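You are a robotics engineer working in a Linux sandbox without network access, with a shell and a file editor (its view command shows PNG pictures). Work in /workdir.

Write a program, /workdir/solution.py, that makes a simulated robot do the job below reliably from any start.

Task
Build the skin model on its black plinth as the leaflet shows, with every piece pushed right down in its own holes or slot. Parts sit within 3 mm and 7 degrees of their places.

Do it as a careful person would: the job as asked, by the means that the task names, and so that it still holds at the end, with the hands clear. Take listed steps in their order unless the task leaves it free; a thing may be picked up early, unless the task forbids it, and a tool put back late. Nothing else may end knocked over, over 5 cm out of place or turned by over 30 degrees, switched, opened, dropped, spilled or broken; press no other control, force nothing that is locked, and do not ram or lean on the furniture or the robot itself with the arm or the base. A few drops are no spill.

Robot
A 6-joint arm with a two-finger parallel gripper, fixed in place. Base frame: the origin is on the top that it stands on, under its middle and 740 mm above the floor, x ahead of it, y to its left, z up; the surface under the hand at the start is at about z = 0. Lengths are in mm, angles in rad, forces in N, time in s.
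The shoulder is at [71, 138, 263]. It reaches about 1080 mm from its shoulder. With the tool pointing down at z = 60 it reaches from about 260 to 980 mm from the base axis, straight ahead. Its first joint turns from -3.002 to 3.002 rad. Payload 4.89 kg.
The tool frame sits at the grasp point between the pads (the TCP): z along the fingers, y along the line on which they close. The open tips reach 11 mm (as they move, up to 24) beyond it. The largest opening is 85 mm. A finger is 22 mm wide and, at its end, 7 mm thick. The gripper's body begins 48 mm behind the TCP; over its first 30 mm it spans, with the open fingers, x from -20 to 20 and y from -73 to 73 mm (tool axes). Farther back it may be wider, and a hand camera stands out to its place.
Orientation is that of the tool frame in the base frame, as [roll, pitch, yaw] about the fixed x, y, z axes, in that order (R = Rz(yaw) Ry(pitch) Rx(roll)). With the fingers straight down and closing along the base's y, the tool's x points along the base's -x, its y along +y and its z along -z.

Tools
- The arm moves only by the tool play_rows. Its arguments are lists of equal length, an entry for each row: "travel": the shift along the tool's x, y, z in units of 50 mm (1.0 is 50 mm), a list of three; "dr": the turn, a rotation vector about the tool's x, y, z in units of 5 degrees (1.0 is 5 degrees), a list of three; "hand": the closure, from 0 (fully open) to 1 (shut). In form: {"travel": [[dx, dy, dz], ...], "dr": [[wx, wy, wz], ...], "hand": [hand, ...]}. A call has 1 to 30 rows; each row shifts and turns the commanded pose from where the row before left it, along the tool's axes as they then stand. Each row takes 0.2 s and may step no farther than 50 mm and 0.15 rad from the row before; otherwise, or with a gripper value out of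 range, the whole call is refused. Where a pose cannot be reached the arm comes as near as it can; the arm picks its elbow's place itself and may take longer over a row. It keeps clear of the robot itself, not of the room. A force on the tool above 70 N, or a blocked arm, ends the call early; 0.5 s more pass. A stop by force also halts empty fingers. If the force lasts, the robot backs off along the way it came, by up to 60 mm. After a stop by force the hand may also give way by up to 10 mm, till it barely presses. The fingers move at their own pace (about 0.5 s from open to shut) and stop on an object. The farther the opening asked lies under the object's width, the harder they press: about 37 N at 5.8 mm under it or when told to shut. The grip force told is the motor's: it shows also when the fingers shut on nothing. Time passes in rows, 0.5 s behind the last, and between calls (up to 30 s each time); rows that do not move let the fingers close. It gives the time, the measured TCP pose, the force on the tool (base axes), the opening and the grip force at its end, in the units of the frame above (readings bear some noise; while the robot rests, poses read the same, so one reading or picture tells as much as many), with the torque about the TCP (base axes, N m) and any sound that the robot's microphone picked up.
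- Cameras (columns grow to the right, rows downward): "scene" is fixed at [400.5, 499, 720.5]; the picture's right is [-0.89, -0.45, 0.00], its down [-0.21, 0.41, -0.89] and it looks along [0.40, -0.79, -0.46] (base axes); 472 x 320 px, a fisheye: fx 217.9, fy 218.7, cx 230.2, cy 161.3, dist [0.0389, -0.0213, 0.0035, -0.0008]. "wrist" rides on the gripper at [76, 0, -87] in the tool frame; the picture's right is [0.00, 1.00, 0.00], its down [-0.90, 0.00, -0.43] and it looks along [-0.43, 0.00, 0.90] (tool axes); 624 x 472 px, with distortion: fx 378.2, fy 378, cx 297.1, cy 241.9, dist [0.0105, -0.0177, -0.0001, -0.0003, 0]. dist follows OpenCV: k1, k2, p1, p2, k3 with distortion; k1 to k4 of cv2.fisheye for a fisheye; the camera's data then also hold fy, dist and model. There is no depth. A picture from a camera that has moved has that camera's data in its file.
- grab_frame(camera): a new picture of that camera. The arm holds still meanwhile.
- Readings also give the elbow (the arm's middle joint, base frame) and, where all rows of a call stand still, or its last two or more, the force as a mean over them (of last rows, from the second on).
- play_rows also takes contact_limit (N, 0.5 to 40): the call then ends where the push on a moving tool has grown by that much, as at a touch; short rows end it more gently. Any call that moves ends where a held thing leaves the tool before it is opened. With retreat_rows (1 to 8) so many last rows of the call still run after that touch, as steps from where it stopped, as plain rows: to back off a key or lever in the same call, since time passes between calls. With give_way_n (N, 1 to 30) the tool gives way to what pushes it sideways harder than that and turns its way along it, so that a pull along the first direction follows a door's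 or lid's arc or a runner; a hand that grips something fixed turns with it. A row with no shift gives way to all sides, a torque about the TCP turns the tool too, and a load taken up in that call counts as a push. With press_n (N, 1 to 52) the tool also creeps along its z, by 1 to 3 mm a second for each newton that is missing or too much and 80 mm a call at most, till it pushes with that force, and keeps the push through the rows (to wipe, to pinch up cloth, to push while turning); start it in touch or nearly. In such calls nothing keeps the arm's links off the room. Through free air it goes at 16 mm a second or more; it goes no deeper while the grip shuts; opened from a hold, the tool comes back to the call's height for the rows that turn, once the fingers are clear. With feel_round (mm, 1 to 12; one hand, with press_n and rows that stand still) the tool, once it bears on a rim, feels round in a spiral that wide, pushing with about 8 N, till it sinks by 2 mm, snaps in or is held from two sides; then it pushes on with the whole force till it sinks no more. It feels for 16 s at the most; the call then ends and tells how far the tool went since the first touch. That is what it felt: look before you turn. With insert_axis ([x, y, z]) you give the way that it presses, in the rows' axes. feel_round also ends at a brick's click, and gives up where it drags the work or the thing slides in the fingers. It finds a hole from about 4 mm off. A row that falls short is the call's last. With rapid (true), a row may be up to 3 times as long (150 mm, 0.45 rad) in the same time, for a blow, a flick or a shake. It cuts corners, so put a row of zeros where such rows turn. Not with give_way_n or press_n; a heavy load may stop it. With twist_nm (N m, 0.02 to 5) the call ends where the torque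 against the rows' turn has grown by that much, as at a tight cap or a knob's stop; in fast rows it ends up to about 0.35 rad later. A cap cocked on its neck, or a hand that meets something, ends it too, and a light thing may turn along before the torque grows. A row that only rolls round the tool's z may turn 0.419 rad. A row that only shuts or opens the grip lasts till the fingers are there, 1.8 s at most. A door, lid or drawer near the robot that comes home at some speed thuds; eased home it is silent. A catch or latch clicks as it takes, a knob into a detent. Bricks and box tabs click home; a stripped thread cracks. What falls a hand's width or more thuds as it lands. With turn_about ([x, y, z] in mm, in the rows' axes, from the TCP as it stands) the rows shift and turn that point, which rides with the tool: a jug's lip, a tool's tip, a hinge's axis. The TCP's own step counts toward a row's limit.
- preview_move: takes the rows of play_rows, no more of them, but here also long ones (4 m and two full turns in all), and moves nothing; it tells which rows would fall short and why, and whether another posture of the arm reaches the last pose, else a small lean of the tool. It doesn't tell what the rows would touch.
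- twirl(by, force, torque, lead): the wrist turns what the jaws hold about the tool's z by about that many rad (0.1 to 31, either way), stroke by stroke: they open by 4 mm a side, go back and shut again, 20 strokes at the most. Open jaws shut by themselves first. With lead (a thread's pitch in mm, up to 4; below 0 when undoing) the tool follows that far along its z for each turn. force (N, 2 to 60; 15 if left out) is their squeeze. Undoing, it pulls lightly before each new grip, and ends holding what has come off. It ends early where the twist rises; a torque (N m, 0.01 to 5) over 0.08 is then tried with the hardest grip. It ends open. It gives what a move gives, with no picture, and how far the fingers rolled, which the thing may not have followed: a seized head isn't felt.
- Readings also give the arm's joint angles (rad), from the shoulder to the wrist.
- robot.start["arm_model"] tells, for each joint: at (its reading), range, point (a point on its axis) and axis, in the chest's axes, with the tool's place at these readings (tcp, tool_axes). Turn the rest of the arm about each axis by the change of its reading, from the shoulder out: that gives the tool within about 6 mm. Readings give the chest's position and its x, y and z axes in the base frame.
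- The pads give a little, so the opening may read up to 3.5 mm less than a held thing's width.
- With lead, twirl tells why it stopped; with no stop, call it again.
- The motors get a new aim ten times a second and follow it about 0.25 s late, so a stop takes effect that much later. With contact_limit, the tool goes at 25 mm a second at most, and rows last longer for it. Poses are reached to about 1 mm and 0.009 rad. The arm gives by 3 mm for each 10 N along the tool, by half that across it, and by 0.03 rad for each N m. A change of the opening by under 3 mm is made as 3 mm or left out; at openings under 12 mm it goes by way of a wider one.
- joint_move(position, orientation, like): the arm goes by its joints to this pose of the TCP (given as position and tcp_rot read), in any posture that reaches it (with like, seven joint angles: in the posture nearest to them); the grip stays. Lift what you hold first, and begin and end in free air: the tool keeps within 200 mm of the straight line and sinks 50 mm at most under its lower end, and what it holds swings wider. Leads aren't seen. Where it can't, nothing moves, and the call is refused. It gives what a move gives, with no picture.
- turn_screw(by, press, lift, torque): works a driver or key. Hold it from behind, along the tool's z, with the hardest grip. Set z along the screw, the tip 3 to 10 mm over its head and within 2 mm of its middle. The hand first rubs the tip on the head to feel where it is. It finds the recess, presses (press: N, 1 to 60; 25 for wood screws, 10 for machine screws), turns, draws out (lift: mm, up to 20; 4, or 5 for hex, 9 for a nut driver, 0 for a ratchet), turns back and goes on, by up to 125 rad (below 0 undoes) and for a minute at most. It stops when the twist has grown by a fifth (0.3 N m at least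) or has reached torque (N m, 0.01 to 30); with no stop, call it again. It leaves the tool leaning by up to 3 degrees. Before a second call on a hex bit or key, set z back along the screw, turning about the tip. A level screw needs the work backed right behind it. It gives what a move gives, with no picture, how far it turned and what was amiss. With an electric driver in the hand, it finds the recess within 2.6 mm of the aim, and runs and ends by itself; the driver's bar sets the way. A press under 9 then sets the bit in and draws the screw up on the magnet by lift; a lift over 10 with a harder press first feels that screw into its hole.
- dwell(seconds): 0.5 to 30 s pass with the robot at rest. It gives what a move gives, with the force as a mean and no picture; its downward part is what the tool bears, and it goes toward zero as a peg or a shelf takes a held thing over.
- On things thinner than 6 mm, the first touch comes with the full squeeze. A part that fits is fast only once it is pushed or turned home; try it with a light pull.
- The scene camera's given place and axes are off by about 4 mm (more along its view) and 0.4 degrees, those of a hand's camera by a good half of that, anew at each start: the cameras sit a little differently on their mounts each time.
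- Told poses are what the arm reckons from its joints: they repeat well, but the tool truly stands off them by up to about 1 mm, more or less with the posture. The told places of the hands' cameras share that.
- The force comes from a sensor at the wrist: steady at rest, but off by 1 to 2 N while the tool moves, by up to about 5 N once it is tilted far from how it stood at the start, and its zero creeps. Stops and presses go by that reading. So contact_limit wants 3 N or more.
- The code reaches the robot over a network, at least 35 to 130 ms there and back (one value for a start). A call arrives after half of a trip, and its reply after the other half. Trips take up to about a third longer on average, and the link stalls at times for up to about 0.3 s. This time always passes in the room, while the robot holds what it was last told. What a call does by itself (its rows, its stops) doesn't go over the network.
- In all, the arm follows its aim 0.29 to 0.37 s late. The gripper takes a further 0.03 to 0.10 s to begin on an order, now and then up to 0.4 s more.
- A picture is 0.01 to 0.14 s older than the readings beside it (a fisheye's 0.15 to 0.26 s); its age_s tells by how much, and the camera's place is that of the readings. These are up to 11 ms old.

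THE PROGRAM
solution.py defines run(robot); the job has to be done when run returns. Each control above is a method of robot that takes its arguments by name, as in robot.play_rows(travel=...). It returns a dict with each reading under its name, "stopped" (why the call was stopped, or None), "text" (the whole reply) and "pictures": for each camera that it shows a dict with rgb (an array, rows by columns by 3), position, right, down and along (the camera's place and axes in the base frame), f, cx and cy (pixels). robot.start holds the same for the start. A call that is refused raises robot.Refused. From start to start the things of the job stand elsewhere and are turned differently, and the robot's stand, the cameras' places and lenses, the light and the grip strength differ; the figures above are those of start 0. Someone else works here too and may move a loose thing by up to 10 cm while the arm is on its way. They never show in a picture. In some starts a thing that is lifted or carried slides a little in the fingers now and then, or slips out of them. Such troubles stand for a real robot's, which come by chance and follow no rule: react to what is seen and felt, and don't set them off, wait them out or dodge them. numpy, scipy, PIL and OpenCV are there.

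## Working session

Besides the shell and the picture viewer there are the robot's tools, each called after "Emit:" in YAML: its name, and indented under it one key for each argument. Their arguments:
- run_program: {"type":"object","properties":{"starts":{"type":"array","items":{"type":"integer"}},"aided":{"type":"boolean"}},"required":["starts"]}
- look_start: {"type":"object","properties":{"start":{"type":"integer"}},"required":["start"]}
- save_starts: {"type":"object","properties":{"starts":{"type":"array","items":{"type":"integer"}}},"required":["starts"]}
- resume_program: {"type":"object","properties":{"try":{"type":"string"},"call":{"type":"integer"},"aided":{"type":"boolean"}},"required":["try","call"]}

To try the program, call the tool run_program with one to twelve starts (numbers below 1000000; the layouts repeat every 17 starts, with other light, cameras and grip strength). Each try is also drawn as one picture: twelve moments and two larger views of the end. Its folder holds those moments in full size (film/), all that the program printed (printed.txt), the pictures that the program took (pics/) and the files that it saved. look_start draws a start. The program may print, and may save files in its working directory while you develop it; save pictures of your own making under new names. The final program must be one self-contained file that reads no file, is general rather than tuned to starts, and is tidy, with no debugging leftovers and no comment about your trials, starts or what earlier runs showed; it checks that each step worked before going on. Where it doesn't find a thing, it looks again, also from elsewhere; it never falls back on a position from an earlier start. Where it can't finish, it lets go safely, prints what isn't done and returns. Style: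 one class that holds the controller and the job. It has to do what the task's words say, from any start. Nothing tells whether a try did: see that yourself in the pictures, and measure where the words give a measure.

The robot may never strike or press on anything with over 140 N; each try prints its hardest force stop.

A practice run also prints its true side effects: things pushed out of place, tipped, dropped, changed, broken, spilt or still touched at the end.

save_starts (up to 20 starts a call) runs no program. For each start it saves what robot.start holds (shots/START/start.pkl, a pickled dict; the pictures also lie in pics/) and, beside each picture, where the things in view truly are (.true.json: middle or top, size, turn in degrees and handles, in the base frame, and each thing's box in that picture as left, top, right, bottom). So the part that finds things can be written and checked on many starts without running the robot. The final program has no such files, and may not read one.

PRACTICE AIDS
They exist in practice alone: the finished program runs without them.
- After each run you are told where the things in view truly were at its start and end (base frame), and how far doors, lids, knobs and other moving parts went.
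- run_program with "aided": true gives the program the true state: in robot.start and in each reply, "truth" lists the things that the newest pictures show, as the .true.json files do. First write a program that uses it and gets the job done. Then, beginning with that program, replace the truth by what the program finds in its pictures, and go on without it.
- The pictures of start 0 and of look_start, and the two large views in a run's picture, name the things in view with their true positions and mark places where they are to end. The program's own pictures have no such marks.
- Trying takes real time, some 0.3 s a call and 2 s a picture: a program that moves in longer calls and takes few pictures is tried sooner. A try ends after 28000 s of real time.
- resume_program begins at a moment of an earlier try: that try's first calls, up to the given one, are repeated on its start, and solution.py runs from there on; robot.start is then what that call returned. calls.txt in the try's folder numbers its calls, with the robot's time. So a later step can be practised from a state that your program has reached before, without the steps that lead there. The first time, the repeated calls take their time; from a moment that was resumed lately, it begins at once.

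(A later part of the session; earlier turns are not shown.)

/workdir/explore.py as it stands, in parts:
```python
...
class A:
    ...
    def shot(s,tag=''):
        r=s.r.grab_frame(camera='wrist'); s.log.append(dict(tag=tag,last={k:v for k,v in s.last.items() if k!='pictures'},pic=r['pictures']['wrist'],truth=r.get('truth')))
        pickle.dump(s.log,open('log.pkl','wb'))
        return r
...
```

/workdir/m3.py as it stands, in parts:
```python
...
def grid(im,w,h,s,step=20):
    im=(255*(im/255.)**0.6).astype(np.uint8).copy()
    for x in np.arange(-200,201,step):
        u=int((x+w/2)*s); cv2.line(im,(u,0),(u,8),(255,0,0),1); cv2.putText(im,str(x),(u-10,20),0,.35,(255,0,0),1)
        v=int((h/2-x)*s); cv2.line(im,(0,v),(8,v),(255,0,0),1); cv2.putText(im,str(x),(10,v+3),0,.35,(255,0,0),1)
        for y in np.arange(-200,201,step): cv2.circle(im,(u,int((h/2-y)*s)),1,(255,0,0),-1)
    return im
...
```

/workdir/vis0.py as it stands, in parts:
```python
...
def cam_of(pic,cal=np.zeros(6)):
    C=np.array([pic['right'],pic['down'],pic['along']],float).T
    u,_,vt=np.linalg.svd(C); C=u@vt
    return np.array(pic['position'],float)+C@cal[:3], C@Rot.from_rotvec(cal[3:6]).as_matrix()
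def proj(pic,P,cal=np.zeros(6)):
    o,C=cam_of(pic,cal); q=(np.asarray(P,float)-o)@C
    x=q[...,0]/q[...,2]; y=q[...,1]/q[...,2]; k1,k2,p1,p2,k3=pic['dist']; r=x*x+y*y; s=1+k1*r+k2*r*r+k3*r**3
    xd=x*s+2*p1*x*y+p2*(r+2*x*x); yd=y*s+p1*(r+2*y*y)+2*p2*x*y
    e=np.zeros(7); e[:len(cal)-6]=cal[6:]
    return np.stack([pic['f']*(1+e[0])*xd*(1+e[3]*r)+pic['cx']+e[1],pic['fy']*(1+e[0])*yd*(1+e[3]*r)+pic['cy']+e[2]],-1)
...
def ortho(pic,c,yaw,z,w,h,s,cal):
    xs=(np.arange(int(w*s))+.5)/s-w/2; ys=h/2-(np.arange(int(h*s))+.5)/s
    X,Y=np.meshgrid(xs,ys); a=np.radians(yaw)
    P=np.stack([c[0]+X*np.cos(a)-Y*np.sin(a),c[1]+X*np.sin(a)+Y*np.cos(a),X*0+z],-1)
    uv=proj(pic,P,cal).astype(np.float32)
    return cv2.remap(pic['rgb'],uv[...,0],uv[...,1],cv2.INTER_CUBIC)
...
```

View /workdir/v/a.png

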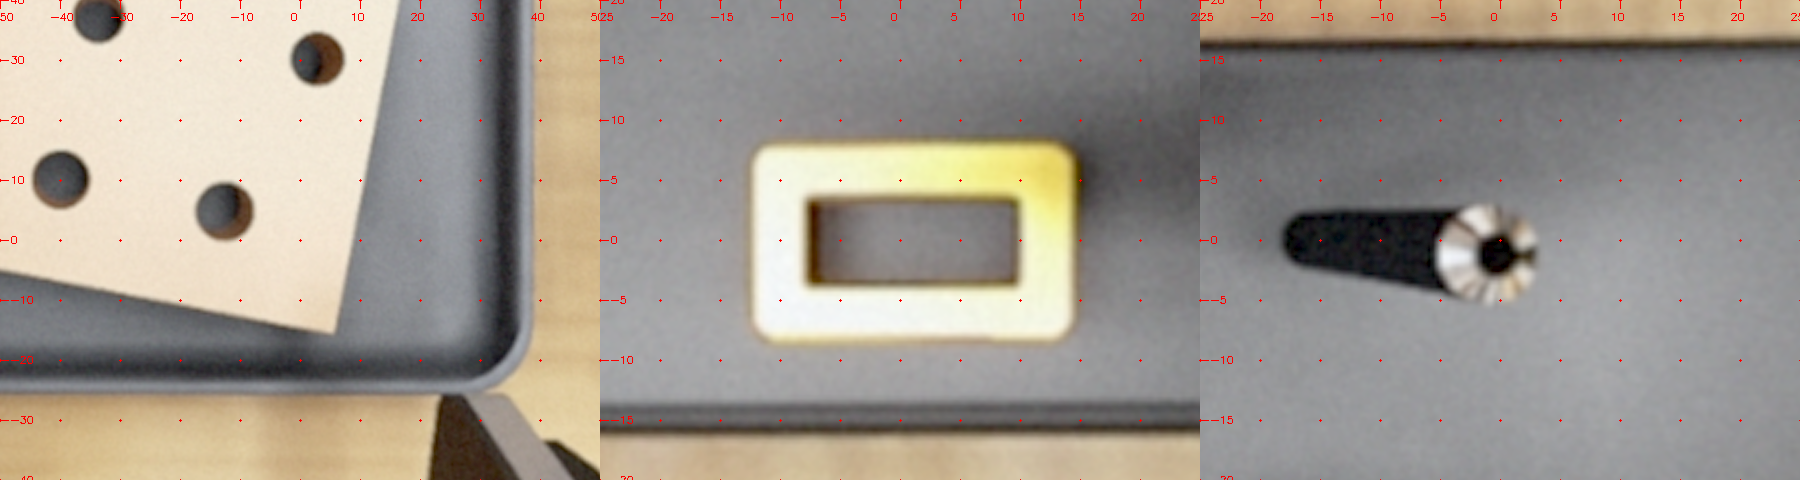

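```bash
mkdir -p /workdir/src; cd /workdir; cat > src/a_geometry.py <<'E'
"""Builds the skin model on its plinth, step by step as its leaflet shows.

Every thing has a shape model that is fitted to the wrist camera's pictures. Grasps and paths are
planned round these shapes. Lengths are in mm, forces in N; a pose is a 4 x 4 matrix in the base frame.
"""
from itertools import product
from types import SimpleNamespace as Record

import cv2
import numpy as np
from scipy.spatial.transform import Rotation

X, Y, Z = np.eye(3)
DOWN = np.diag([-1.0, 1.0, -1.0])


# ---------------------------------------------------------------- poses

def turn(axis, degrees):
    return Rotation.from_rotvec(np.radians(degrees) * np.asarray(axis, float)).as_matrix()


def pose(position=(0, 0, 0), axes=np.eye(3)):
    result = np.eye(4)
    result[:3, :3], result[:3, 3] = axes, position
    return result


def flat(x, y, z=0.0, yaw=0.0):
    return pose((x, y, z), turn(Z, yaw))


def moved(frame, shift):
    result = frame.copy()
    result[..., :3, 3] += shift
    return result


def carry(frame, points):
    """Points given in a frame, or in a stack of frames, expressed in the parent frame."""
    points = np.asarray(points, float)
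    origin = frame[..., :3, 3] if points.ndim == 1 else frame[..., None, :3, 3]
    return points @ np.swapaxes(frame[..., :3, :3], -1, -2) + origin


def inverse(frame):
    return np.linalg.inv(frame)


def twist(start, end):
    """Rotation vector, in base axes, that takes the first pose's axes to the second's."""
    return Rotation.from_matrix(end[:3, :3] @ start[:3, :3].T).as_rotvec()


def stepped(frame, shift, rotation, pivot):
    axes = Rotation.from_rotvec(rotation).as_matrix()
    return pose(axes @ (frame[:3, 3] - pivot) + pivot + shift, axes @ frame[:3, :3])


def line(start, end, step, step_angle=0.12):
    """Poses along the straight way from start (left out) to end."""
    shift, rotation = end[:3, 3] - start[:3, 3], twist(start, end)
    count = int(np.ceil(max(np.linalg.norm(shift) / step, np.linalg.norm(rotation) / step_angle, 1e-6)))
    return [stepped(start, shift * k / count, rotation * k / count, start[:3, 3]) for k in range(1, count + 1)]


def unit(vectors):
    return vectors / np.maximum(np.linalg.norm(vectors, axis=-1, keepdims=True), 1e-9)


def angle_between(a, b):
    return np.degrees(np.arccos(np.clip(np.sum(unit(a) * unit(b), axis=-1), -1, 1)))


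def heading(frame):
    return np.degrees(np.arctan2(frame[1, 0], frame[0, 0]))


E
cat > src/c_arm.py <<'E'
# ---------------------------------------------------------------- the arm

SHOULDER_OUT, SHOULDER_UP, SIDE, UPPER, FORE, WRIST, HAND = 60.0, 263.0, 138.0, 425.0, 392.0, 100.0, 242.0
JOINT_LOW = np.array([-2.9, -1.5, 0.22, -1.05, 0.35, -2.98])
JOINT_HIGH = np.array([2.9, 1.85, 2.75, 4.65, 2.8, 2.98])
OPEN = 85.0
CAMERA_PLACE = np.array([76.0, 0.0, -87.0])


def joints_for(tools):
    """Joint angles (elbow up) for a stack of tool poses, and whether each is reached."""
    x, z = tools[..., :3, 0], tools[..., :3, 2]
    centre = tools[..., :3, 3] - HAND * z
    radius = np.maximum(np.hypot(centre[..., 0], centre[..., 1]), SIDE)
    base = np.arctan2(centre[..., 1], centre[..., 0]) - np.arcsin(SIDE / radius)
    out = np.stack([np.cos(base), np.sin(base), 0 * base], -1)
    side = np.cross(Z, out)
    back = unit(np.cross(side, z))
    wrist = centre + WRIST * back
    ahead, up = np.sum(wrist * out, -1) - SHOULDER_OUT, wrist[..., 2] - SHOULDER_UP
    elbow = np.arccos(np.clip((ahead ** 2 + up ** 2 - UPPER ** 2 - FORE ** 2) / (2 * UPPER * FORE), -1, 1))
    shoulder = np.arctan2(ahead, up) - np.arctan2(FORE * np.sin(elbow), UPPER + FORE * np.cos(elbow))
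    pitch = shoulder + elbow - np.arctan2(back[..., 2], -np.sum(back * out, -1))
    lean = np.arccos(np.clip(np.sum(side * z, -1), -1, 1))
    roll = np.arctan2(np.sum(np.cross(back, x) * z, -1), np.sum(back * x, -1))
    joints = np.stack([base, shoulder, elbow, (pitch + 1.35) % (2 * np.pi) - 1.35, lean, roll], -1)
    return joints, np.all((joints > JOINT_LOW) & (joints < JOINT_HIGH), -1) & (radius > SIDE + 60)


def arm_at(joints):
    """Tool poses, and spheres (centres, radii) round the links, for a stack of joint angles."""
    base, shoulder, elbow, pitch, lean, roll = (joints[:, k, None] for k in range(6))
    out = np.cos(base) * X + np.sin(base) * Y
    side = np.cross(Z, out)
    root = SHOULDER_OUT * out + SHOULDER_UP * Z
    bend = root + UPPER * (np.sin(shoulder) * out + np.cos(shoulder) * Z)
    wrist = bend + FORE * (np.sin(shoulder + elbow) * out + np.cos(shoulder + elbow) * Z)
    back = -np.cos(shoulder + elbow - pitch) * out + np.sin(shoulder + elbow - pitch) * Z
    centre = wrist + SIDE * side - WRIST * back
    z = np.cos(lean) * side + np.sin(lean) * np.cross(back, side)
    x = np.cos(roll) * back + np.sin(roll) * np.cross(z, back)
    tools = np.tile(np.eye(4), (len(joints), 1, 1))
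    tools[:, :3] = np.stack([x, np.cross(z, x), z, centre + HAND * z], -1)
    links = [(root + 60 * side, root + 172 * side, 4, 60), (root + SIDE * side, bend + SIDE * side, 12, 52),
             (bend - 10 * side, bend + 160 * side, 4, 62), (bend, wrist, 10, 46),
             (wrist - 25 * side, wrist + 100 * side, 4, 45), (centre + 125 * back, centre, 4, 45),
             (centre - 25 * z, centre + 115 * z, 6, 42)]
    centres = np.stack([a + (b - a) * k / (count - 1) for a, b, count, _ in links for k in range(count)], 1)
    return tools, centres, np.array([radius for _, _, count, radius in links for _ in range(count)], float)


def tip_reach(gap):
    """How far the finger tips stand beyond the TCP at an opening."""
    return np.sqrt(57.15 ** 2 - (gap / 2 - 6) ** 2) - 32.3


def hand_spheres(gap):
    """Spheres (centres, radii) in the tool frame round the fingers, their links, the body and the camera."""
    pad, tip = gap / 2, tip_reach(gap)
    finger = [(x, pad + y, tip - z, 1) for x in (-10, -5, 0, 5, 10) for y in (1, 6) for z in (1, 5)]
    finger += [(x, pad + 3.5, tip - z, 3.5) for x in (-7.5, 7.5) for z in range(9, 38, 5)]
    finger += [(x, pad + 6, tip - z, 6) for x in (-3.5, 3.5) for z in range(14, 40, 6)]
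    knee = np.array([pad + 24.5, tip - 50])
    knuckle = np.array([55 + 9 * gap / OPEN, -65 - 20 * (gap / OPEN) ** 2])
    hinge = np.array([pad + 7.5, tip - 44])
    for a, b, count, half_width, radius in ((hinge, knee, 3, 7, 7.5), (knee, knuckle, 6, 7, 9),
                                           (hinge, np.array([13, -77]), 4, 12, 7.5)):
        finger += [(x, *(a + (b - a) * k / (count - 1)), radius)
                   for k in range(count) for x in (-half_width, half_width)]
    finger += [(0, 12, -68, 21), (0, 32, -82, 21)]
    body = [(0, 0, -122, 41), (-45, 10, -92, 19), (-45, -10, -92, 19), (-45, 0, -110, 21),
            (48, 0, -116, 12), (80, 8, -99, 21), (80, -8, -99, 21)]
    spheres = np.vstack([finger, np.array(finger) * (1, -1, 1, 1), body])
    return spheres[:, :3], spheres[:, 3]


def hand_outline(gap):
    """Convex blocks, in the tool frame, that cover the fingers as the wrist camera sees them."""
    pad, tip = gap / 2, tip_reach(gap)
    profiles = [(10, [(pad, tip - 1), (pad + 6, tip - 1), (pad + 12, tip - 10), (pad + 12, tip - 45), (pad, tip - 45)]),
                (15, [(pad + 1, tip - 38), (pad + 30, tip - 42), (75, -75), (pad + 1, -75)])]
    return [np.array([(x, sign * y, z) for x in (-half, half) for y, z in profile])
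            for half, profile in profiles for sign in (1, -1)]


E
cat > dev.py <<'E'
import pickle, time, numpy as np
class Rec:
    def __init__(s, robot):
        s.r=robot; s.start=robot.start; s.Refused=robot.Refused; s.f=open('calls.pkl','wb'); pickle.dump(('start',{},robot.start),s.f); s.n=0
    def __getattr__(s,name):
        def call(**kw):
            s.n+=1
            try: out=getattr(s.r,name)(**kw)
            except s.Refused as e:
                pickle.dump((name,kw,str(e)),s.f); raise
            pickle.dump((name,kw,out),s.f); s.f.flush(); return out
        return call
def load(path):
    L=[]
    with open(path+'/calls.pkl','rb') as f:
        while True:
            try: L.append(pickle.load(f))
            except EOFError: return L
E
cat src/a_geometry.py src/c_arm.py > skin.py; python - <<'E'
import sys; sys.path.insert(0,'/workdir')
from skin import *
import pickle
log=pickle.load(open('/workdir/runs/004_start3/log.pkl','rb'))
for l in log[::2]:
    l=l['last']; T=pose(l['position'],Rotation.from_euler('xyz',l['tcp_rot']).as_matrix())
    q,ok=joints_for(T[None]); T2=arm_at(q)[0][0]
    print(np.round(q[0]-np.delete(l['joint angles'],2),3),ok,np.round(abs(T2-T).max(),6))
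E
cat > solution.py <<'E'
import sys; sys.path.insert(0,'/workdir')
from skin import *
import explore, pickle
def run(robot):
    a=explore.A(robot)
    T=pose(*a.pose()); q=joints_for(T[None])[0][0]
    def go(T1):
        T0=pose(*a.pose()); q0=joints_for(T0[None])[0][0]; q1,ok=joints_for(T1[None]); q1=q1[0]
        if not ok[0]: print('no',q1); return False
        n=int(np.ceil(max(abs(q1-q0).max()/0.06,2))); P=arm_at(q0+(q1-q0)*np.linspace(0,1,n+1)[:,None])[0]
        P=[P[0]]+sum([line(P[i],P[i+1],45) for i in range(n)],[]); rows=[inverse(P[i])@P[i+1] for i in range(len(P)-1)]+[np.eye(4)]*2
        for i in range(0,len(rows),30):
            r=rows[i:i+30]
            a.last=robot.play_rows(travel=[(x[:3,3]/50).tolist() for x in r],dr=[(twist(np.eye(4),x)/np.radians(5)).tolist() for x in r],hand=[0]*len(r))
        return True
    go(moved(T,(0,0,max(0,400-T[2,3]))))
    b=np.degrees(q[0]); W=turn(Z,b)@np.array([430,138,800.])
    for az,tilt in ((0,0),(-70,10),(-120,15),(70,10)):
        R=turn(Z,b+az)@turn(Y,-tilt)@DOWN
        if go(pose(W+R[:,2]*HAND,R)): a.shot('survey')
    T=[t for t in robot.start['truth']+sum([l['truth'] for l in a.log],[]) if t['name']=='epidermis name tab'][0]
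    c=np.array(T['centre'])+turn(Z,T['yaw'])@np.array([25,-31,0]); print(T)
    b=np.degrees(np.arctan2(c[1],c[0]))
    for az,tilt,d in ((0,-10,400),(60,0,380),(-60,0,380),(0,10,260),(70,10,260),(-70,10,260)):
        R=turn(Z,b+az)@turn(Y,-tilt)@DOWN
        T1=pose(c-d*(R@unit(np.array([-0.3,0,0.95])))-R@CAMERA_PLACE,R)
        qq=joints_for(T1[None])[0][0]
        if go(T1): a.shot('tray')
E
```

```text
[ 0.057 -0.001 -0.005 -0.022 -0.003  0.058] [ True] 0.0
[ 0.134 -0.033  0.038  0.042 -0.014  0.142] [ True] 0.0
[ 0.075 -0.014  0.02   0.006 -0.024  0.072] [ True] 0.0
[ 0.121 -0.004  0.002  0.     0.022  0.12 ] [ True] 0.0
[ 0.085 -0.015  0.015  0.002 -0.016  0.084] [ True] 0.0
[ 0.052  0.005 -0.002  0.017  0.004  0.053] [ True] 0.0
[ 0.015  0.002 -0.003 -0.002  0.002  0.017] [ True] 0.0
[-0.015 -0.009  0.016  0.009  0.005 -0.015] [ True] 0.0
[-0.001  0.001 -0.001 -0.002  0.    -0.001] [ True] 0.0
[-0.022 -0.008  0.016  0.015 -0.005 -0.024] [ True] 0.0
```

Emit:
run_program:
  starts: [1,6,8,15]
  aided: true

```text
start 1: the program ran to its end; ended at 66 s after 24 calls; force stops 0; side effects: none; picture: runs/008_start1/film.png
truly, at the start (base frame, mm): skin model plinth middle [532.0, 10.0, 50.0], turned 127.0 degrees; fat layer middle [268.0, -128.0, 19.0], turned 41.0 degrees; dermis layer middle [322.0, -190.0, 24.0], turned 41.0 degrees; epidermis layer middle [377.0, -253.0, 11.0], turned 41.0 degrees; model artery middle [815.0, 190.0, 21.0], turned 45.0 degrees; model vein middle [853.0, 319.0, 15.0], turned 24.0 degrees; model sweat gland middle [774.0, 119.0, 23.0], turned -13.0 degrees; model mole middle [784.0, 158.0, 17.0], turned 92.0 degrees; model oil gland middle [660.0, 331.0, 8.0], turned -135.0 degrees; model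 nerve ending middle [747.0, 343.0, 24.0], turned -141.0 degrees; model hair middle [633.0, 216.0, 57.0], turned 45.0 degrees; model hair middle [658.0, 240.0, 57.0], turned 45.0 degrees; model hair middle [682.0, 265.0, 57.0], turned 45.0 degrees; epidermis name tab middle [709.0, 231.0, 22.0], turned 45.0 degrees; dermis name tab middle [755.0, 277.0, 22.0], turned 45.0 degrees; fat name tab middle [663.0, 185.0, 22.0], turned 45.0 degrees
truly, at the end (base frame, mm): skin model plinth middle [532.0, 10.0, 50.0], turned 127.0 degrees; fat layer middle [268.0, -128.0, 19.0], turned 41.0 degrees; dermis layer middle [322.0, -190.0, 24.0], turned 41.0 degrees; epidermis layer middle [377.0, -253.0, 11.0], turned 41.0 degrees; model artery middle [815.0, 190.0, 21.0], turned 45.0 degrees; model vein middle [853.0, 319.0, 15.0], turned 24.0 degrees; model sweat gland middle [774.0, 119.0, 23.0], turned -13.0 degrees; model mole middle [784.0, 158.0, 17.0], turned 92.0 degrees; model oil gland middle [660.0, 331.0, 8.0], turned -135.0 degrees; model nerve ending middle [747.0, 343.0, 24.0], turned -141.0 degrees; model hair middle [633.0, 216.0, 57.0], turned 45.0 degrees; model hair middle [658.0, 240.0, 57.0], turned 45.0 degrees; model hair middle [682.0, 265.0, 57.0], turned 45.0 degrees; epidermis name tab middle [709.0, 231.0, 22.0], turned 45.0 degrees; dermis name tab middle [755.0, 277.0, 22.0], turned 45.0 degrees; fat name tab middle [663.0, 185.0, 22.0], turned 45.0 degrees
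{'name': 'epidermis name tab', 'centre': [709.0, 231.0, 22.0], 'size': [46.0, 6.0, 36.0], 'yaw': 45.0, 'tilt': 0, 'foot_top_z': [4.0, 40.0]}

start 6: the program ran to its end; ended at 68 s after 24 calls; force stops 0; side effects: none; picture: runs/008_start6/film.png
truly, at the start (base frame, mm): skin model plinth middle [567.0, 5.0, 50.0], turned 166.0 degrees; fat layer middle [305.0, -171.0, 19.0], turned 43.0 degrees; dermis layer middle [362.0, -232.0, 24.0], turned 43.0 degrees; epidermis layer middle [402.0, -314.0, 11.0], turned -138.0 degrees; model artery middle [761.0, 292.0, 19.0], turned -138.0 degrees; model vein middle [896.0, 181.0, 19.0], turned -150.0 degrees; model sweat gland middle [779.0, 98.0, 23.0], turned 14.0 degrees; model mole middle [691.0, 133.0, 16.0], turned -59.0 degrees; model oil gland middle [687.0, 326.0, 8.0], turned -143.0 degrees; model nerve ending middle [877.0, 275.0, 20.0], turned -23.0 degrees; model hair middle [658.0, 188.0, 57.0], turned 42.0 degrees; model hair middle [683.0, 211.0, 57.0], turned 42.0 degrees; model hair middle [709.0, 235.0, 57.0], turned 42.0 degrees; epidermis name tab middle [735.0, 200.0, 22.0], turned 42.0 degrees; dermis name tab middle [783.0, 244.0, 22.0], turned 42.0 degrees; fat name tab middle [686.0, 156.0, 22.0], turned 42.0 degrees
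truly, at the end (base frame, mm): skin model plinth middle [567.0, 5.0, 50.0], turned 166.0 degrees; fat layer middle [305.0, -171.0, 19.0], turned 43.0 degrees; dermis layer middle [362.0, -232.0, 24.0], turned 43.0 degrees; epidermis layer middle [402.0, -314.0, 11.0], turned -138.0 degrees; model artery middle [761.0, 292.0, 19.0], turned -138.0 degrees; model vein middle [896.0, 181.0, 19.0], turned -150.0 degrees; model sweat gland middle [779.0, 98.0, 23.0], turned 14.0 degrees; model mole middle [691.0, 133.0, 16.0], turned -59.0 degrees; model nerve ending middle [877.0, 275.0, 20.0], turned -23.0 degrees; model hair middle [658.0, 188.0, 57.0], turned 42.0 degrees; model hair middle [683.0, 211.0, 57.0], turned 42.0 degrees; model hair middle [709.0, 235.0, 57.0], turned 42.0 degrees; epidermis name tab middle [735.0, 200.0, 22.0], turned 42.0 degrees; dermis name tab middle [783.0, 244.0, 22.0], turned 42.0 degrees; fat name tab middle [686.0, 156.0, 22.0], turned 42.0 degrees; model parts tray middle [760.0, 179.0, 18.0], turned 42.0 degrees
{'name': 'epidermis name tab', 'centre': [735.0, 200.0, 22.0], 'size': [46.0, 6.0, 36.0], 'yaw': 42.0, 'tilt': 0, 'foot_top_z': [4.0, 40.0]}

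start 8: the program ran to its end; ended at 68 s after 24 calls; force stops 0; side effects: none; picture: runs/008_start8/film.png
truly, at the start (base frame, mm): skin model plinth middle [531.0, 72.0, 50.0], turned -54.0 degrees; fat layer middle [240.0, -89.0, 19.0], turned 47.0 degrees; dermis layer middle [301.0, -145.0, 24.0], turned 47.0 degrees; epidermis layer middle [361.0, -202.0, 11.0], turned 47.0 degrees; model artery middle [875.0, 304.0, 15.0], turned -13.0 degrees; model vein middle [725.0, 373.0, 17.0], turned 142.0 degrees; model sweat gland middle [733.0, 178.0, 23.0], turned -171.0 degrees; model oil gland middle [724.0, 294.0, 20.0], turned 132.0 degrees; model nerve ending middle [674.0, 337.0, 24.0], turned 58.0 degrees; model hair middle [597.0, 251.0, 57.0], turned 45.0 degrees; model hair middle [622.0, 276.0, 57.0], turned 45.0 degrees; model hair middle [647.0, 301.0, 57.0], turned 45.0 degrees; epidermis name tab middle [674.0, 267.0, 22.0], turned 45.0 degrees; dermis name tab middle [718.0, 315.0, 22.0], turned 45.0 degrees; fat name tab middle [628.0, 221.0, 22.0], turned 45.0 degrees; skin model leaflet middle [373.0, 342.0, 133.0], turned 55.0 degrees
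truly, at the end (base frame, mm): skin model plinth middle [531.0, 72.0, 50.0], turned -54.0 degrees; fat layer middle [240.0, -89.0, 19.0], turned 47.0 degrees; dermis layer middle [301.0, -145.0, 24.0], turned 47.0 degrees; epidermis layer middle [361.0, -202.0, 11.0], turned 47.0 degrees; model artery middle [875.0, 304.0, 15.0], turned -13.0 degrees; model vein middle [725.0, 373.0, 17.0], turned 142.0 degrees; model sweat gland middle [733.0, 178.0, 23.0], turned -171.0 degrees; model mole middle [660.0, 147.0, 17.0], turned 58.0 degrees; model oil gland middle [724.0, 294.0, 20.0], turned 132.0 degrees; model nerve ending middle [674.0, 337.0, 24.0], turned 58.0 degrees; model hair middle [597.0, 251.0, 57.0], turned 45.0 degrees; model hair middle [622.0, 276.0, 57.0], turned 45.0 degrees; model hair middle [647.0, 301.0, 57.0], turned 45.0 degrees; epidermis name tab middle [674.0, 267.0, 22.0], turned 45.0 degrees; dermis name tab middle [718.0, 315.0, 22.0], turned 45.0 degrees; fat name tab middle [628.0, 221.0, 22.0], turned 45.0 degrees
{'name': 'epidermis name tab', 'centre': [674.0, 267.0, 22.0], 'size': [46.0, 6.0, 36.0], 'yaw': 45.0, 'tilt': 0, 'foot_top_z': [4.0, 40.0]}

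start 15: the program ran to its end; ended at 68 s after 24 calls; force stops 0; side effects: none; picture: runs/008_start15/film.png
truly, at the start (base frame, mm): skin model plinth middle [552.0, -6.0, 50.0], turned -92.0 degrees; fat layer middle [295.0, -182.0, 19.0], turned 45.0 degrees; dermis layer middle [354.0, -240.0, 24.0], turned 45.0 degrees; epidermis layer middle [379.0, -335.0, 11.0], turned 39.0 degrees; model artery middle [916.0, 167.0, 20.0], turned 136.0 degrees; model vein middle [896.0, 284.0, 15.0], turned -26.0 degrees; model mole middle [845.0, 114.0, 12.0], turned -131.0 degrees; model oil gland middle [743.0, 256.0, 22.0], turned -156.0 degrees; model nerve ending middle [806.0, 355.0, 20.0], turned 42.0 degrees; model hair middle [676.0, 177.0, 57.0], turned 46.0 degrees; model hair middle [700.0, 203.0, 57.0], turned 46.0 degrees; model hair middle [725.0, 228.0, 57.0], turned 46.0 degrees; epidermis name tab middle [752.0, 194.0, 22.0], turned 46.0 degrees; dermis name tab middle [797.0, 241.0, 22.0], turned 46.0 degrees; fat name tab middle [707.0, 148.0, 22.0], turned 46.0 degrees; skin model leaflet middle [374.0, 191.0, 133.0], turned 46.0 degrees
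truly, at the end (base frame, mm): skin model plinth middle [552.0, -6.0, 50.0], turned -92.0 degrees; fat layer middle [295.0, -182.0, 19.0], turned 45.0 degrees; dermis layer middle [354.0, -240.0, 24.0], turned 45.0 degrees; epidermis layer middle [379.0, -335.0, 11.0], turned 39.0 degrees; model artery middle [916.0, 167.0, 20.0], turned 136.0 degrees; model vein middle [896.0, 284.0, 15.0], turned -26.0 degrees; model sweat gland middle [787.0, 58.0, 23.0], turned 77.0 degrees; model mole middle [845.0, 114.0, 12.0], turned -131.0 degrees; model oil gland middle [743.0, 256.0, 22.0], turned -156.0 degrees; model hair middle [676.0, 177.0, 57.0], turned 46.0 degrees; model hair middle [700.0, 203.0, 57.0], turned 46.0 degrees; model hair middle [725.0, 228.0, 57.0], turned 46.0 degrees; epidermis name tab middle [752.0, 194.0, 22.0], turned 46.0 degrees; dermis name tab middle [797.0, 241.0, 22.0], turned 46.0 degrees; fat name tab middle [707.0, 148.0, 22.0], turned 46.0 degrees; model parts tray middle [779.0, 176.0, 18.0], turned 46.0 degrees
{'name': 'epidermis name tab', 'centre': [752.0, 194.0, 22.0], 'size': [46.0, 6.0, 36.0], 'yaw': 46.0, 'tilt': 0, 'foot_top_z': [4.0, 40.0]}
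```

```bash
cd /workdir; python - <<'E'
s=open('src/c_arm.py').read()
s=s.replace("SHOULDER_OUT, SHOULDER_UP, SIDE, UPPER, FORE, WRIST, HAND = 60.0, 263.0, 138.0, 425.0, 392.0, 100.0, 242.0","ROOT = np.array([60.0, 0.0, 263.0])\nSIDE, UPPER, FORE, WRIST, HAND = 138.0, 425.0, 392.0, 100.0, 242.0")
s=s.replace("centre = tools[..., :3, 3] - HAND * z\n","centre = tools[..., :3, 3] - HAND * z - ROOT\n")
s=s.replace("np.sum(wrist * out, -1) - SHOULDER_OUT, wrist[..., 2] - SHOULDER_UP","np.sum(wrist * out, -1), wrist[..., 2]")
s=s.replace("    root = SHOULDER_OUT * out + SHOULDER_UP * Z\n","").replace("root +","ROOT +")
open('src/c_arm.py','w').write(s)
E
cat src/a_geometry.py src/c_arm.py > skin.py; python - <<'E'
import sys; sys.path.insert(0,'/workdir')
from skin import *
import pickle
from PIL import Image
log=pickle.load(open('/workdir/runs/004_start3/log.pkl','rb'))
for l in log[::4]:
    l=l['last']; T=pose(l['position'],Rotation.from_euler('xyz',l['tcp_rot']).as_matrix())
    q,ok=joints_for(T[None]); T2=arm_at(q)[0][0]
    print(np.round(q[0]-np.delete(l['joint angles'],2),3),ok,np.round(abs(T2-T).max(),6))
R=[]
for s in (1,6,8,15):
    log=pickle.load(open(f'/workdir/runs/008_start{s}/log.pkl','rb'))
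    R.append(np.hstack([cv2.resize(log[i]['pic']['rgb'][::-1,::-1],None,fx=.6,fy=.6,interpolation=cv2.INTER_AREA) for i in (0,1,2,3,7)]))
Image.fromarray(np.vstack(R)).save('/workdir/v/a.png')
E
```

```text
[-0.008 -0.002  0.002  0.003  0.002 -0.01 ] [ True] 0.0
[-0.009 -0.003  0.004  0.001  0.001 -0.009] [ True] 0.0
[-0.009 -0.004  0.003 -0.001  0.    -0.009] [False] 0.0
[-0.009 -0.003  0.003  0.002 -0.001 -0.007] [ True] 0.0
[-0.005  0.     0.001 -0.002  0.001 -0.005] [ True] 0.0
```

View /workdir/v/a.png

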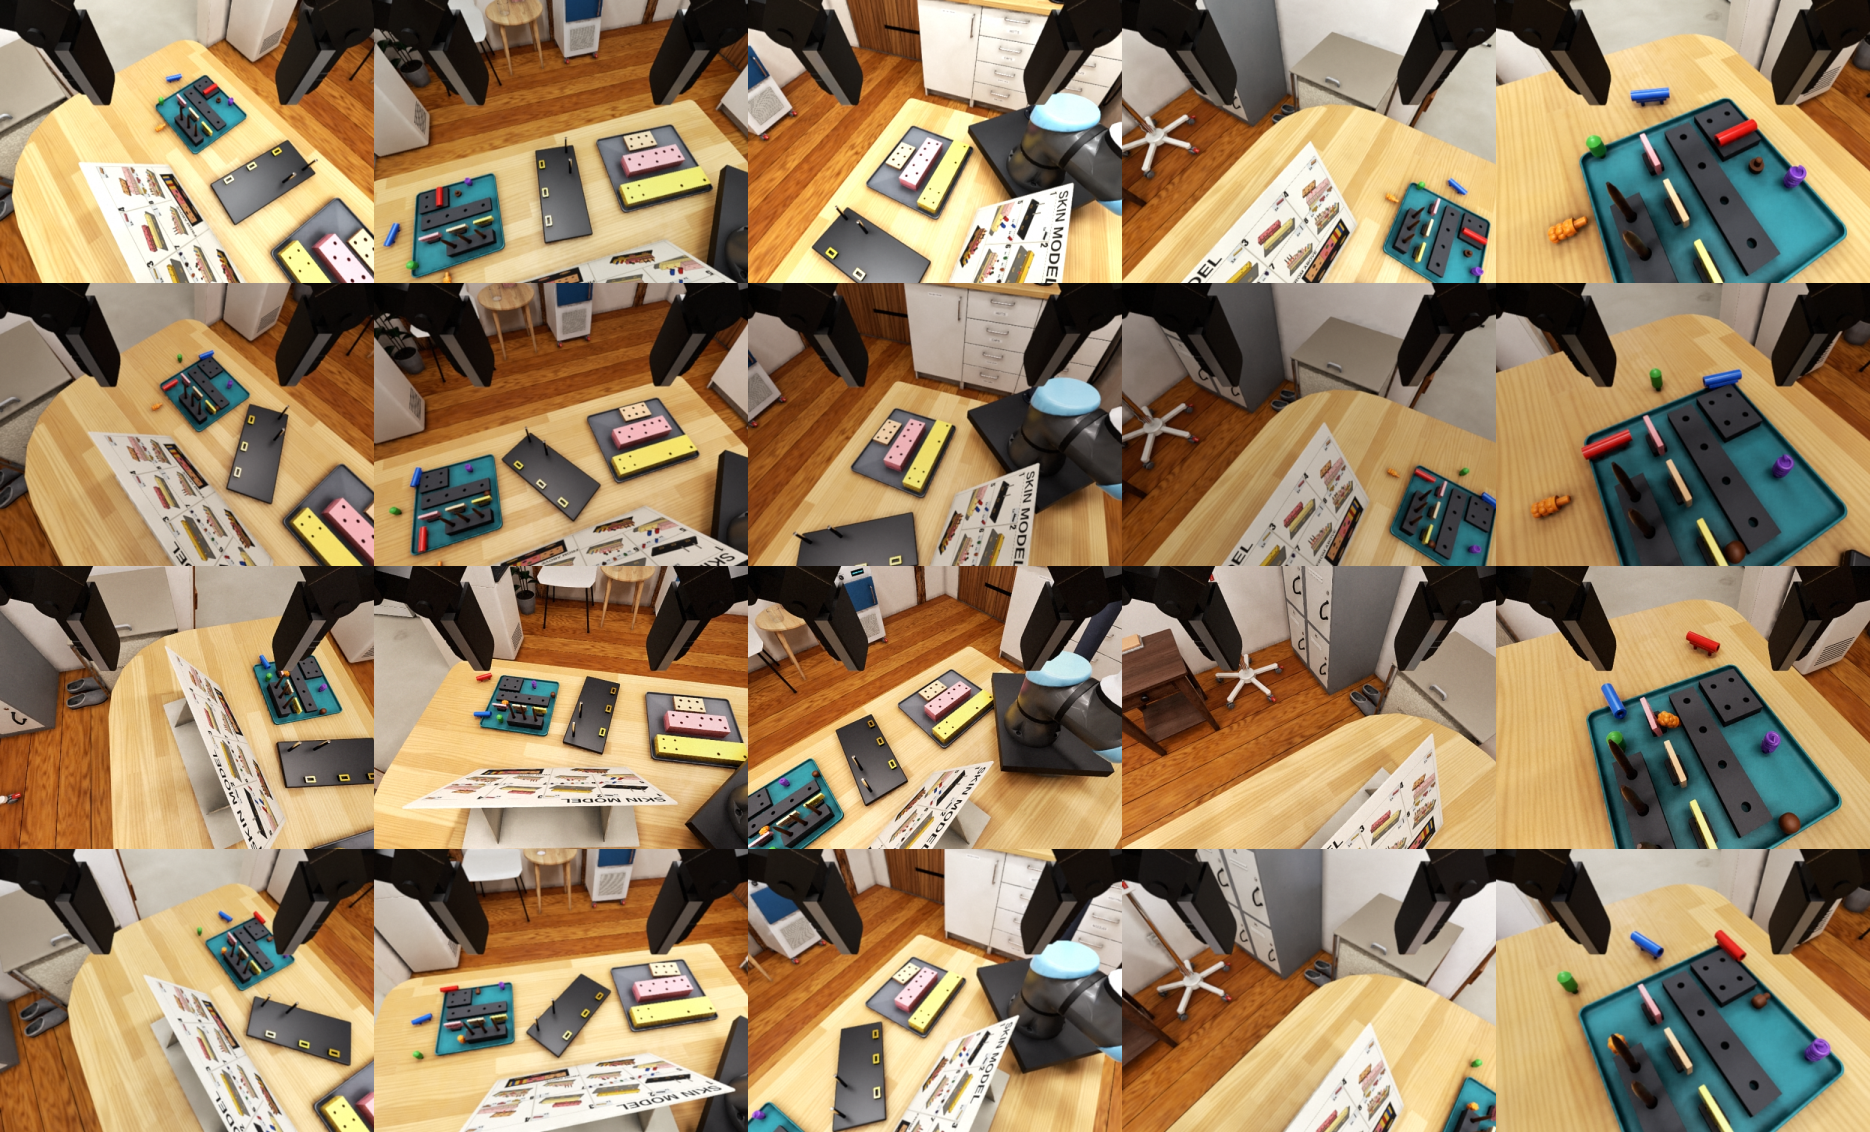

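```bash
cd /workdir; cat > c1.py <<'E'
from vis0 import *
from skin import turn,Z
import json,glob
from PIL import Image, ImageDraw
S={}
def add(n,pic,P,s):
    uv=proj(pic,P); o,C=cam_of(pic)
    if ((np.array(P)-o)@C)[2]<50 or not(3<uv[0]<620 and 3<uv[1]<290): return
    x,y=np.round(uv).astype(int); S.setdefault(n,[]).append((s,pic['rgb'][y-1:y+2,x-1:x+2].reshape(-1,3).mean(0)))
def do(pic,truth,s):
    for t in truth:
        c=np.array(t['centre'],float); R=turn(Z,t['yaw']); n=t['name']; top=np.r_[c[:2],t['foot_top_z'][1]]
        if n=='epidermis layer': add(n,pic,top+R@[13,1,0],s)
        elif 'layer' in n and 'tray' not in n: add(n,pic,top+R@[12,0,0],s)
        elif 'tab' in n: add(n,pic,top,s)
        elif 'plinth' in n:
            add(n,pic,np.r_[c[:2],14]+R@[60,10,0],s); add('wood',pic,np.r_[c[:2],0]+R@[60,-85,0],s); add('wood',pic,np.r_[c[:2],0]+R@[160,0,0],s)
        elif 'leaflet' in n or 'tray' in n: pass
        elif 'hair' in n: add(n,pic,top-[0,0,30],s)
        else: add(n,pic,top-[0,0,7.5 if ('vein' in n or 'artery' in n) else 9] if t['tilt']<50 else c,s)
        if n=='epidermis name tab': add('teal',pic,np.r_[c[:2],4]+R@[-40,-85,0],s); add('rack',pic,np.r_[c[:2],18]+R@[5,-47,0],s)
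        if n=='dermis layer': add('grey',pic,np.r_[c[:2],4]+R@[-90,-80,0],s)
for s in range(17):
    do(pickle.load(open(f'shots/{s}/start.pkl','rb'))['pictures']['wrist'],json.load(open(f'shots/{s}/pics/000_wrist.true.json'))['things'],s)
for s in (1,6,8,15):
    for l in pickle.load(open(f'runs/008_start{s}/log.pkl','rb')): do(l['pic'],l['truth'],s)
for n,v in S.items():
    c=np.array([x[1] for x in v],np.float32); h=cv2.cvtColor(c[None]/255,cv2.COLOR_RGB2HSV)[0]
    if 'artery' in n or 'dermis' in n and 'epi' not in n or 'mole' in n or 'hair' in n: h[:,0]=(h[:,0]+180)%360-180
    print(f'{n:20s}',len(v),'H',np.percentile(h[:,0],[3,15,50,85,97]).round().astype(int),'S',np.percentile(h[:,1],[3,15,50,85,97]).round(2),'V',np.percentile(h[:,2],[3,15,50,85,97]).round(2))
log=pickle.load(open('runs/008_start8/log.pkl','rb'))
from m3 import grid
Image.fromarray(np.hstack([grid(ortho(log[2]['pic'],[60,0],0,z,400,400,2,np.zeros(6)),400,400,2,40) for z in (0,40)])).save('v/a.png')
E
python c1.py
```

```text
skin model plinth    24 H [  5  13 247 347 355] S [0.02 0.02 0.04 0.1  0.11] V [0.23 0.26 0.33 0.44 0.54]
wood                 39 H [34 36 40 42 53] S [0.23 0.31 0.38 0.48 0.5 ] V [0.75 0.81 0.89 0.99 1.  ]
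model hair           123 H [-172   13   21   27  112] S [0.1  0.28 0.74 0.88 0.95] V [0.06 0.1  0.16 0.22 0.4 ]
model artery         31 H [1 2 2 3 5] S [0.58 0.67 0.75 0.86 0.88] V [0.76 0.79 0.92 0.97 1.  ]
model vein           22 H [211 215 216 219 220] S [0.5  0.57 0.72 0.82 0.85] V [0.71 0.75 0.88 0.95 0.97]
model sweat gland    39 H [267 268 272 276 277] S [0.35 0.49 0.62 0.68 0.73] V [0.46 0.57 0.72 0.79 0.87]
model mole           39 H [16 18 18 19 21] S [0.42 0.52 0.56 0.66 0.79] V [0.16 0.3  0.49 0.58 0.61]
model oil gland      33 H [22 31 34 40 43] S [0.57 0.65 0.78 0.85 0.91] V [0.57 0.79 0.92 0.99 1.  ]
model nerve ending   29 H [105 108 111 115 117] S [0.43 0.5  0.57 0.63 0.66] V [0.57 0.64 0.75 0.84 0.92]
epidermis name tab   42 H [ 30  35  44 134 180] S [0.09 0.1  0.21 0.29 0.41] V [0.49 0.59 0.88 0.99 1.  ]
teal                 43 H [183 185 187 188 188] S [0.49 0.55 0.6  0.64 0.67] V [0.44 0.49 0.64 0.72 0.74]
rack                 41 H [223 230 252 322 340] S [0.04 0.05 0.07 0.09 0.09] V [0.21 0.24 0.31 0.35 0.38]
dermis name tab      37 H [-172 -168  -10   -3   -1] S [0.04 0.12 0.22 0.32 0.42] V [0.41 0.47 0.87 0.95 0.99]
fat name tab         44 H [ 50  54  60  72 156] S [0.23 0.27 0.34 0.45 0.56] V [0.51 0.59 0.92 1.   1.  ]
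fat layer            14 H [ 36  40  58  60 173] S [0.14 0.34 0.44 0.55 0.56] V [0.51 0.89 0.96 1.   1.  ]
dermis layer         13 H [-55 -18  -7  -3  24] S [0.02 0.05 0.16 0.25 0.31] V [0.53 0.94 0.96 1.   1.  ]
grey                 13 H [ 24  39 191 263 310] S [0.03 0.04 0.13 0.49 0.53] V [0.32 0.41 0.6  0.93 1.  ]
epidermis layer      11 H [ 32  35  42  59 249] S [0.05 0.1  0.21 0.3  0.35] V [0.47 0.92 0.97 1.   1.  ]
```

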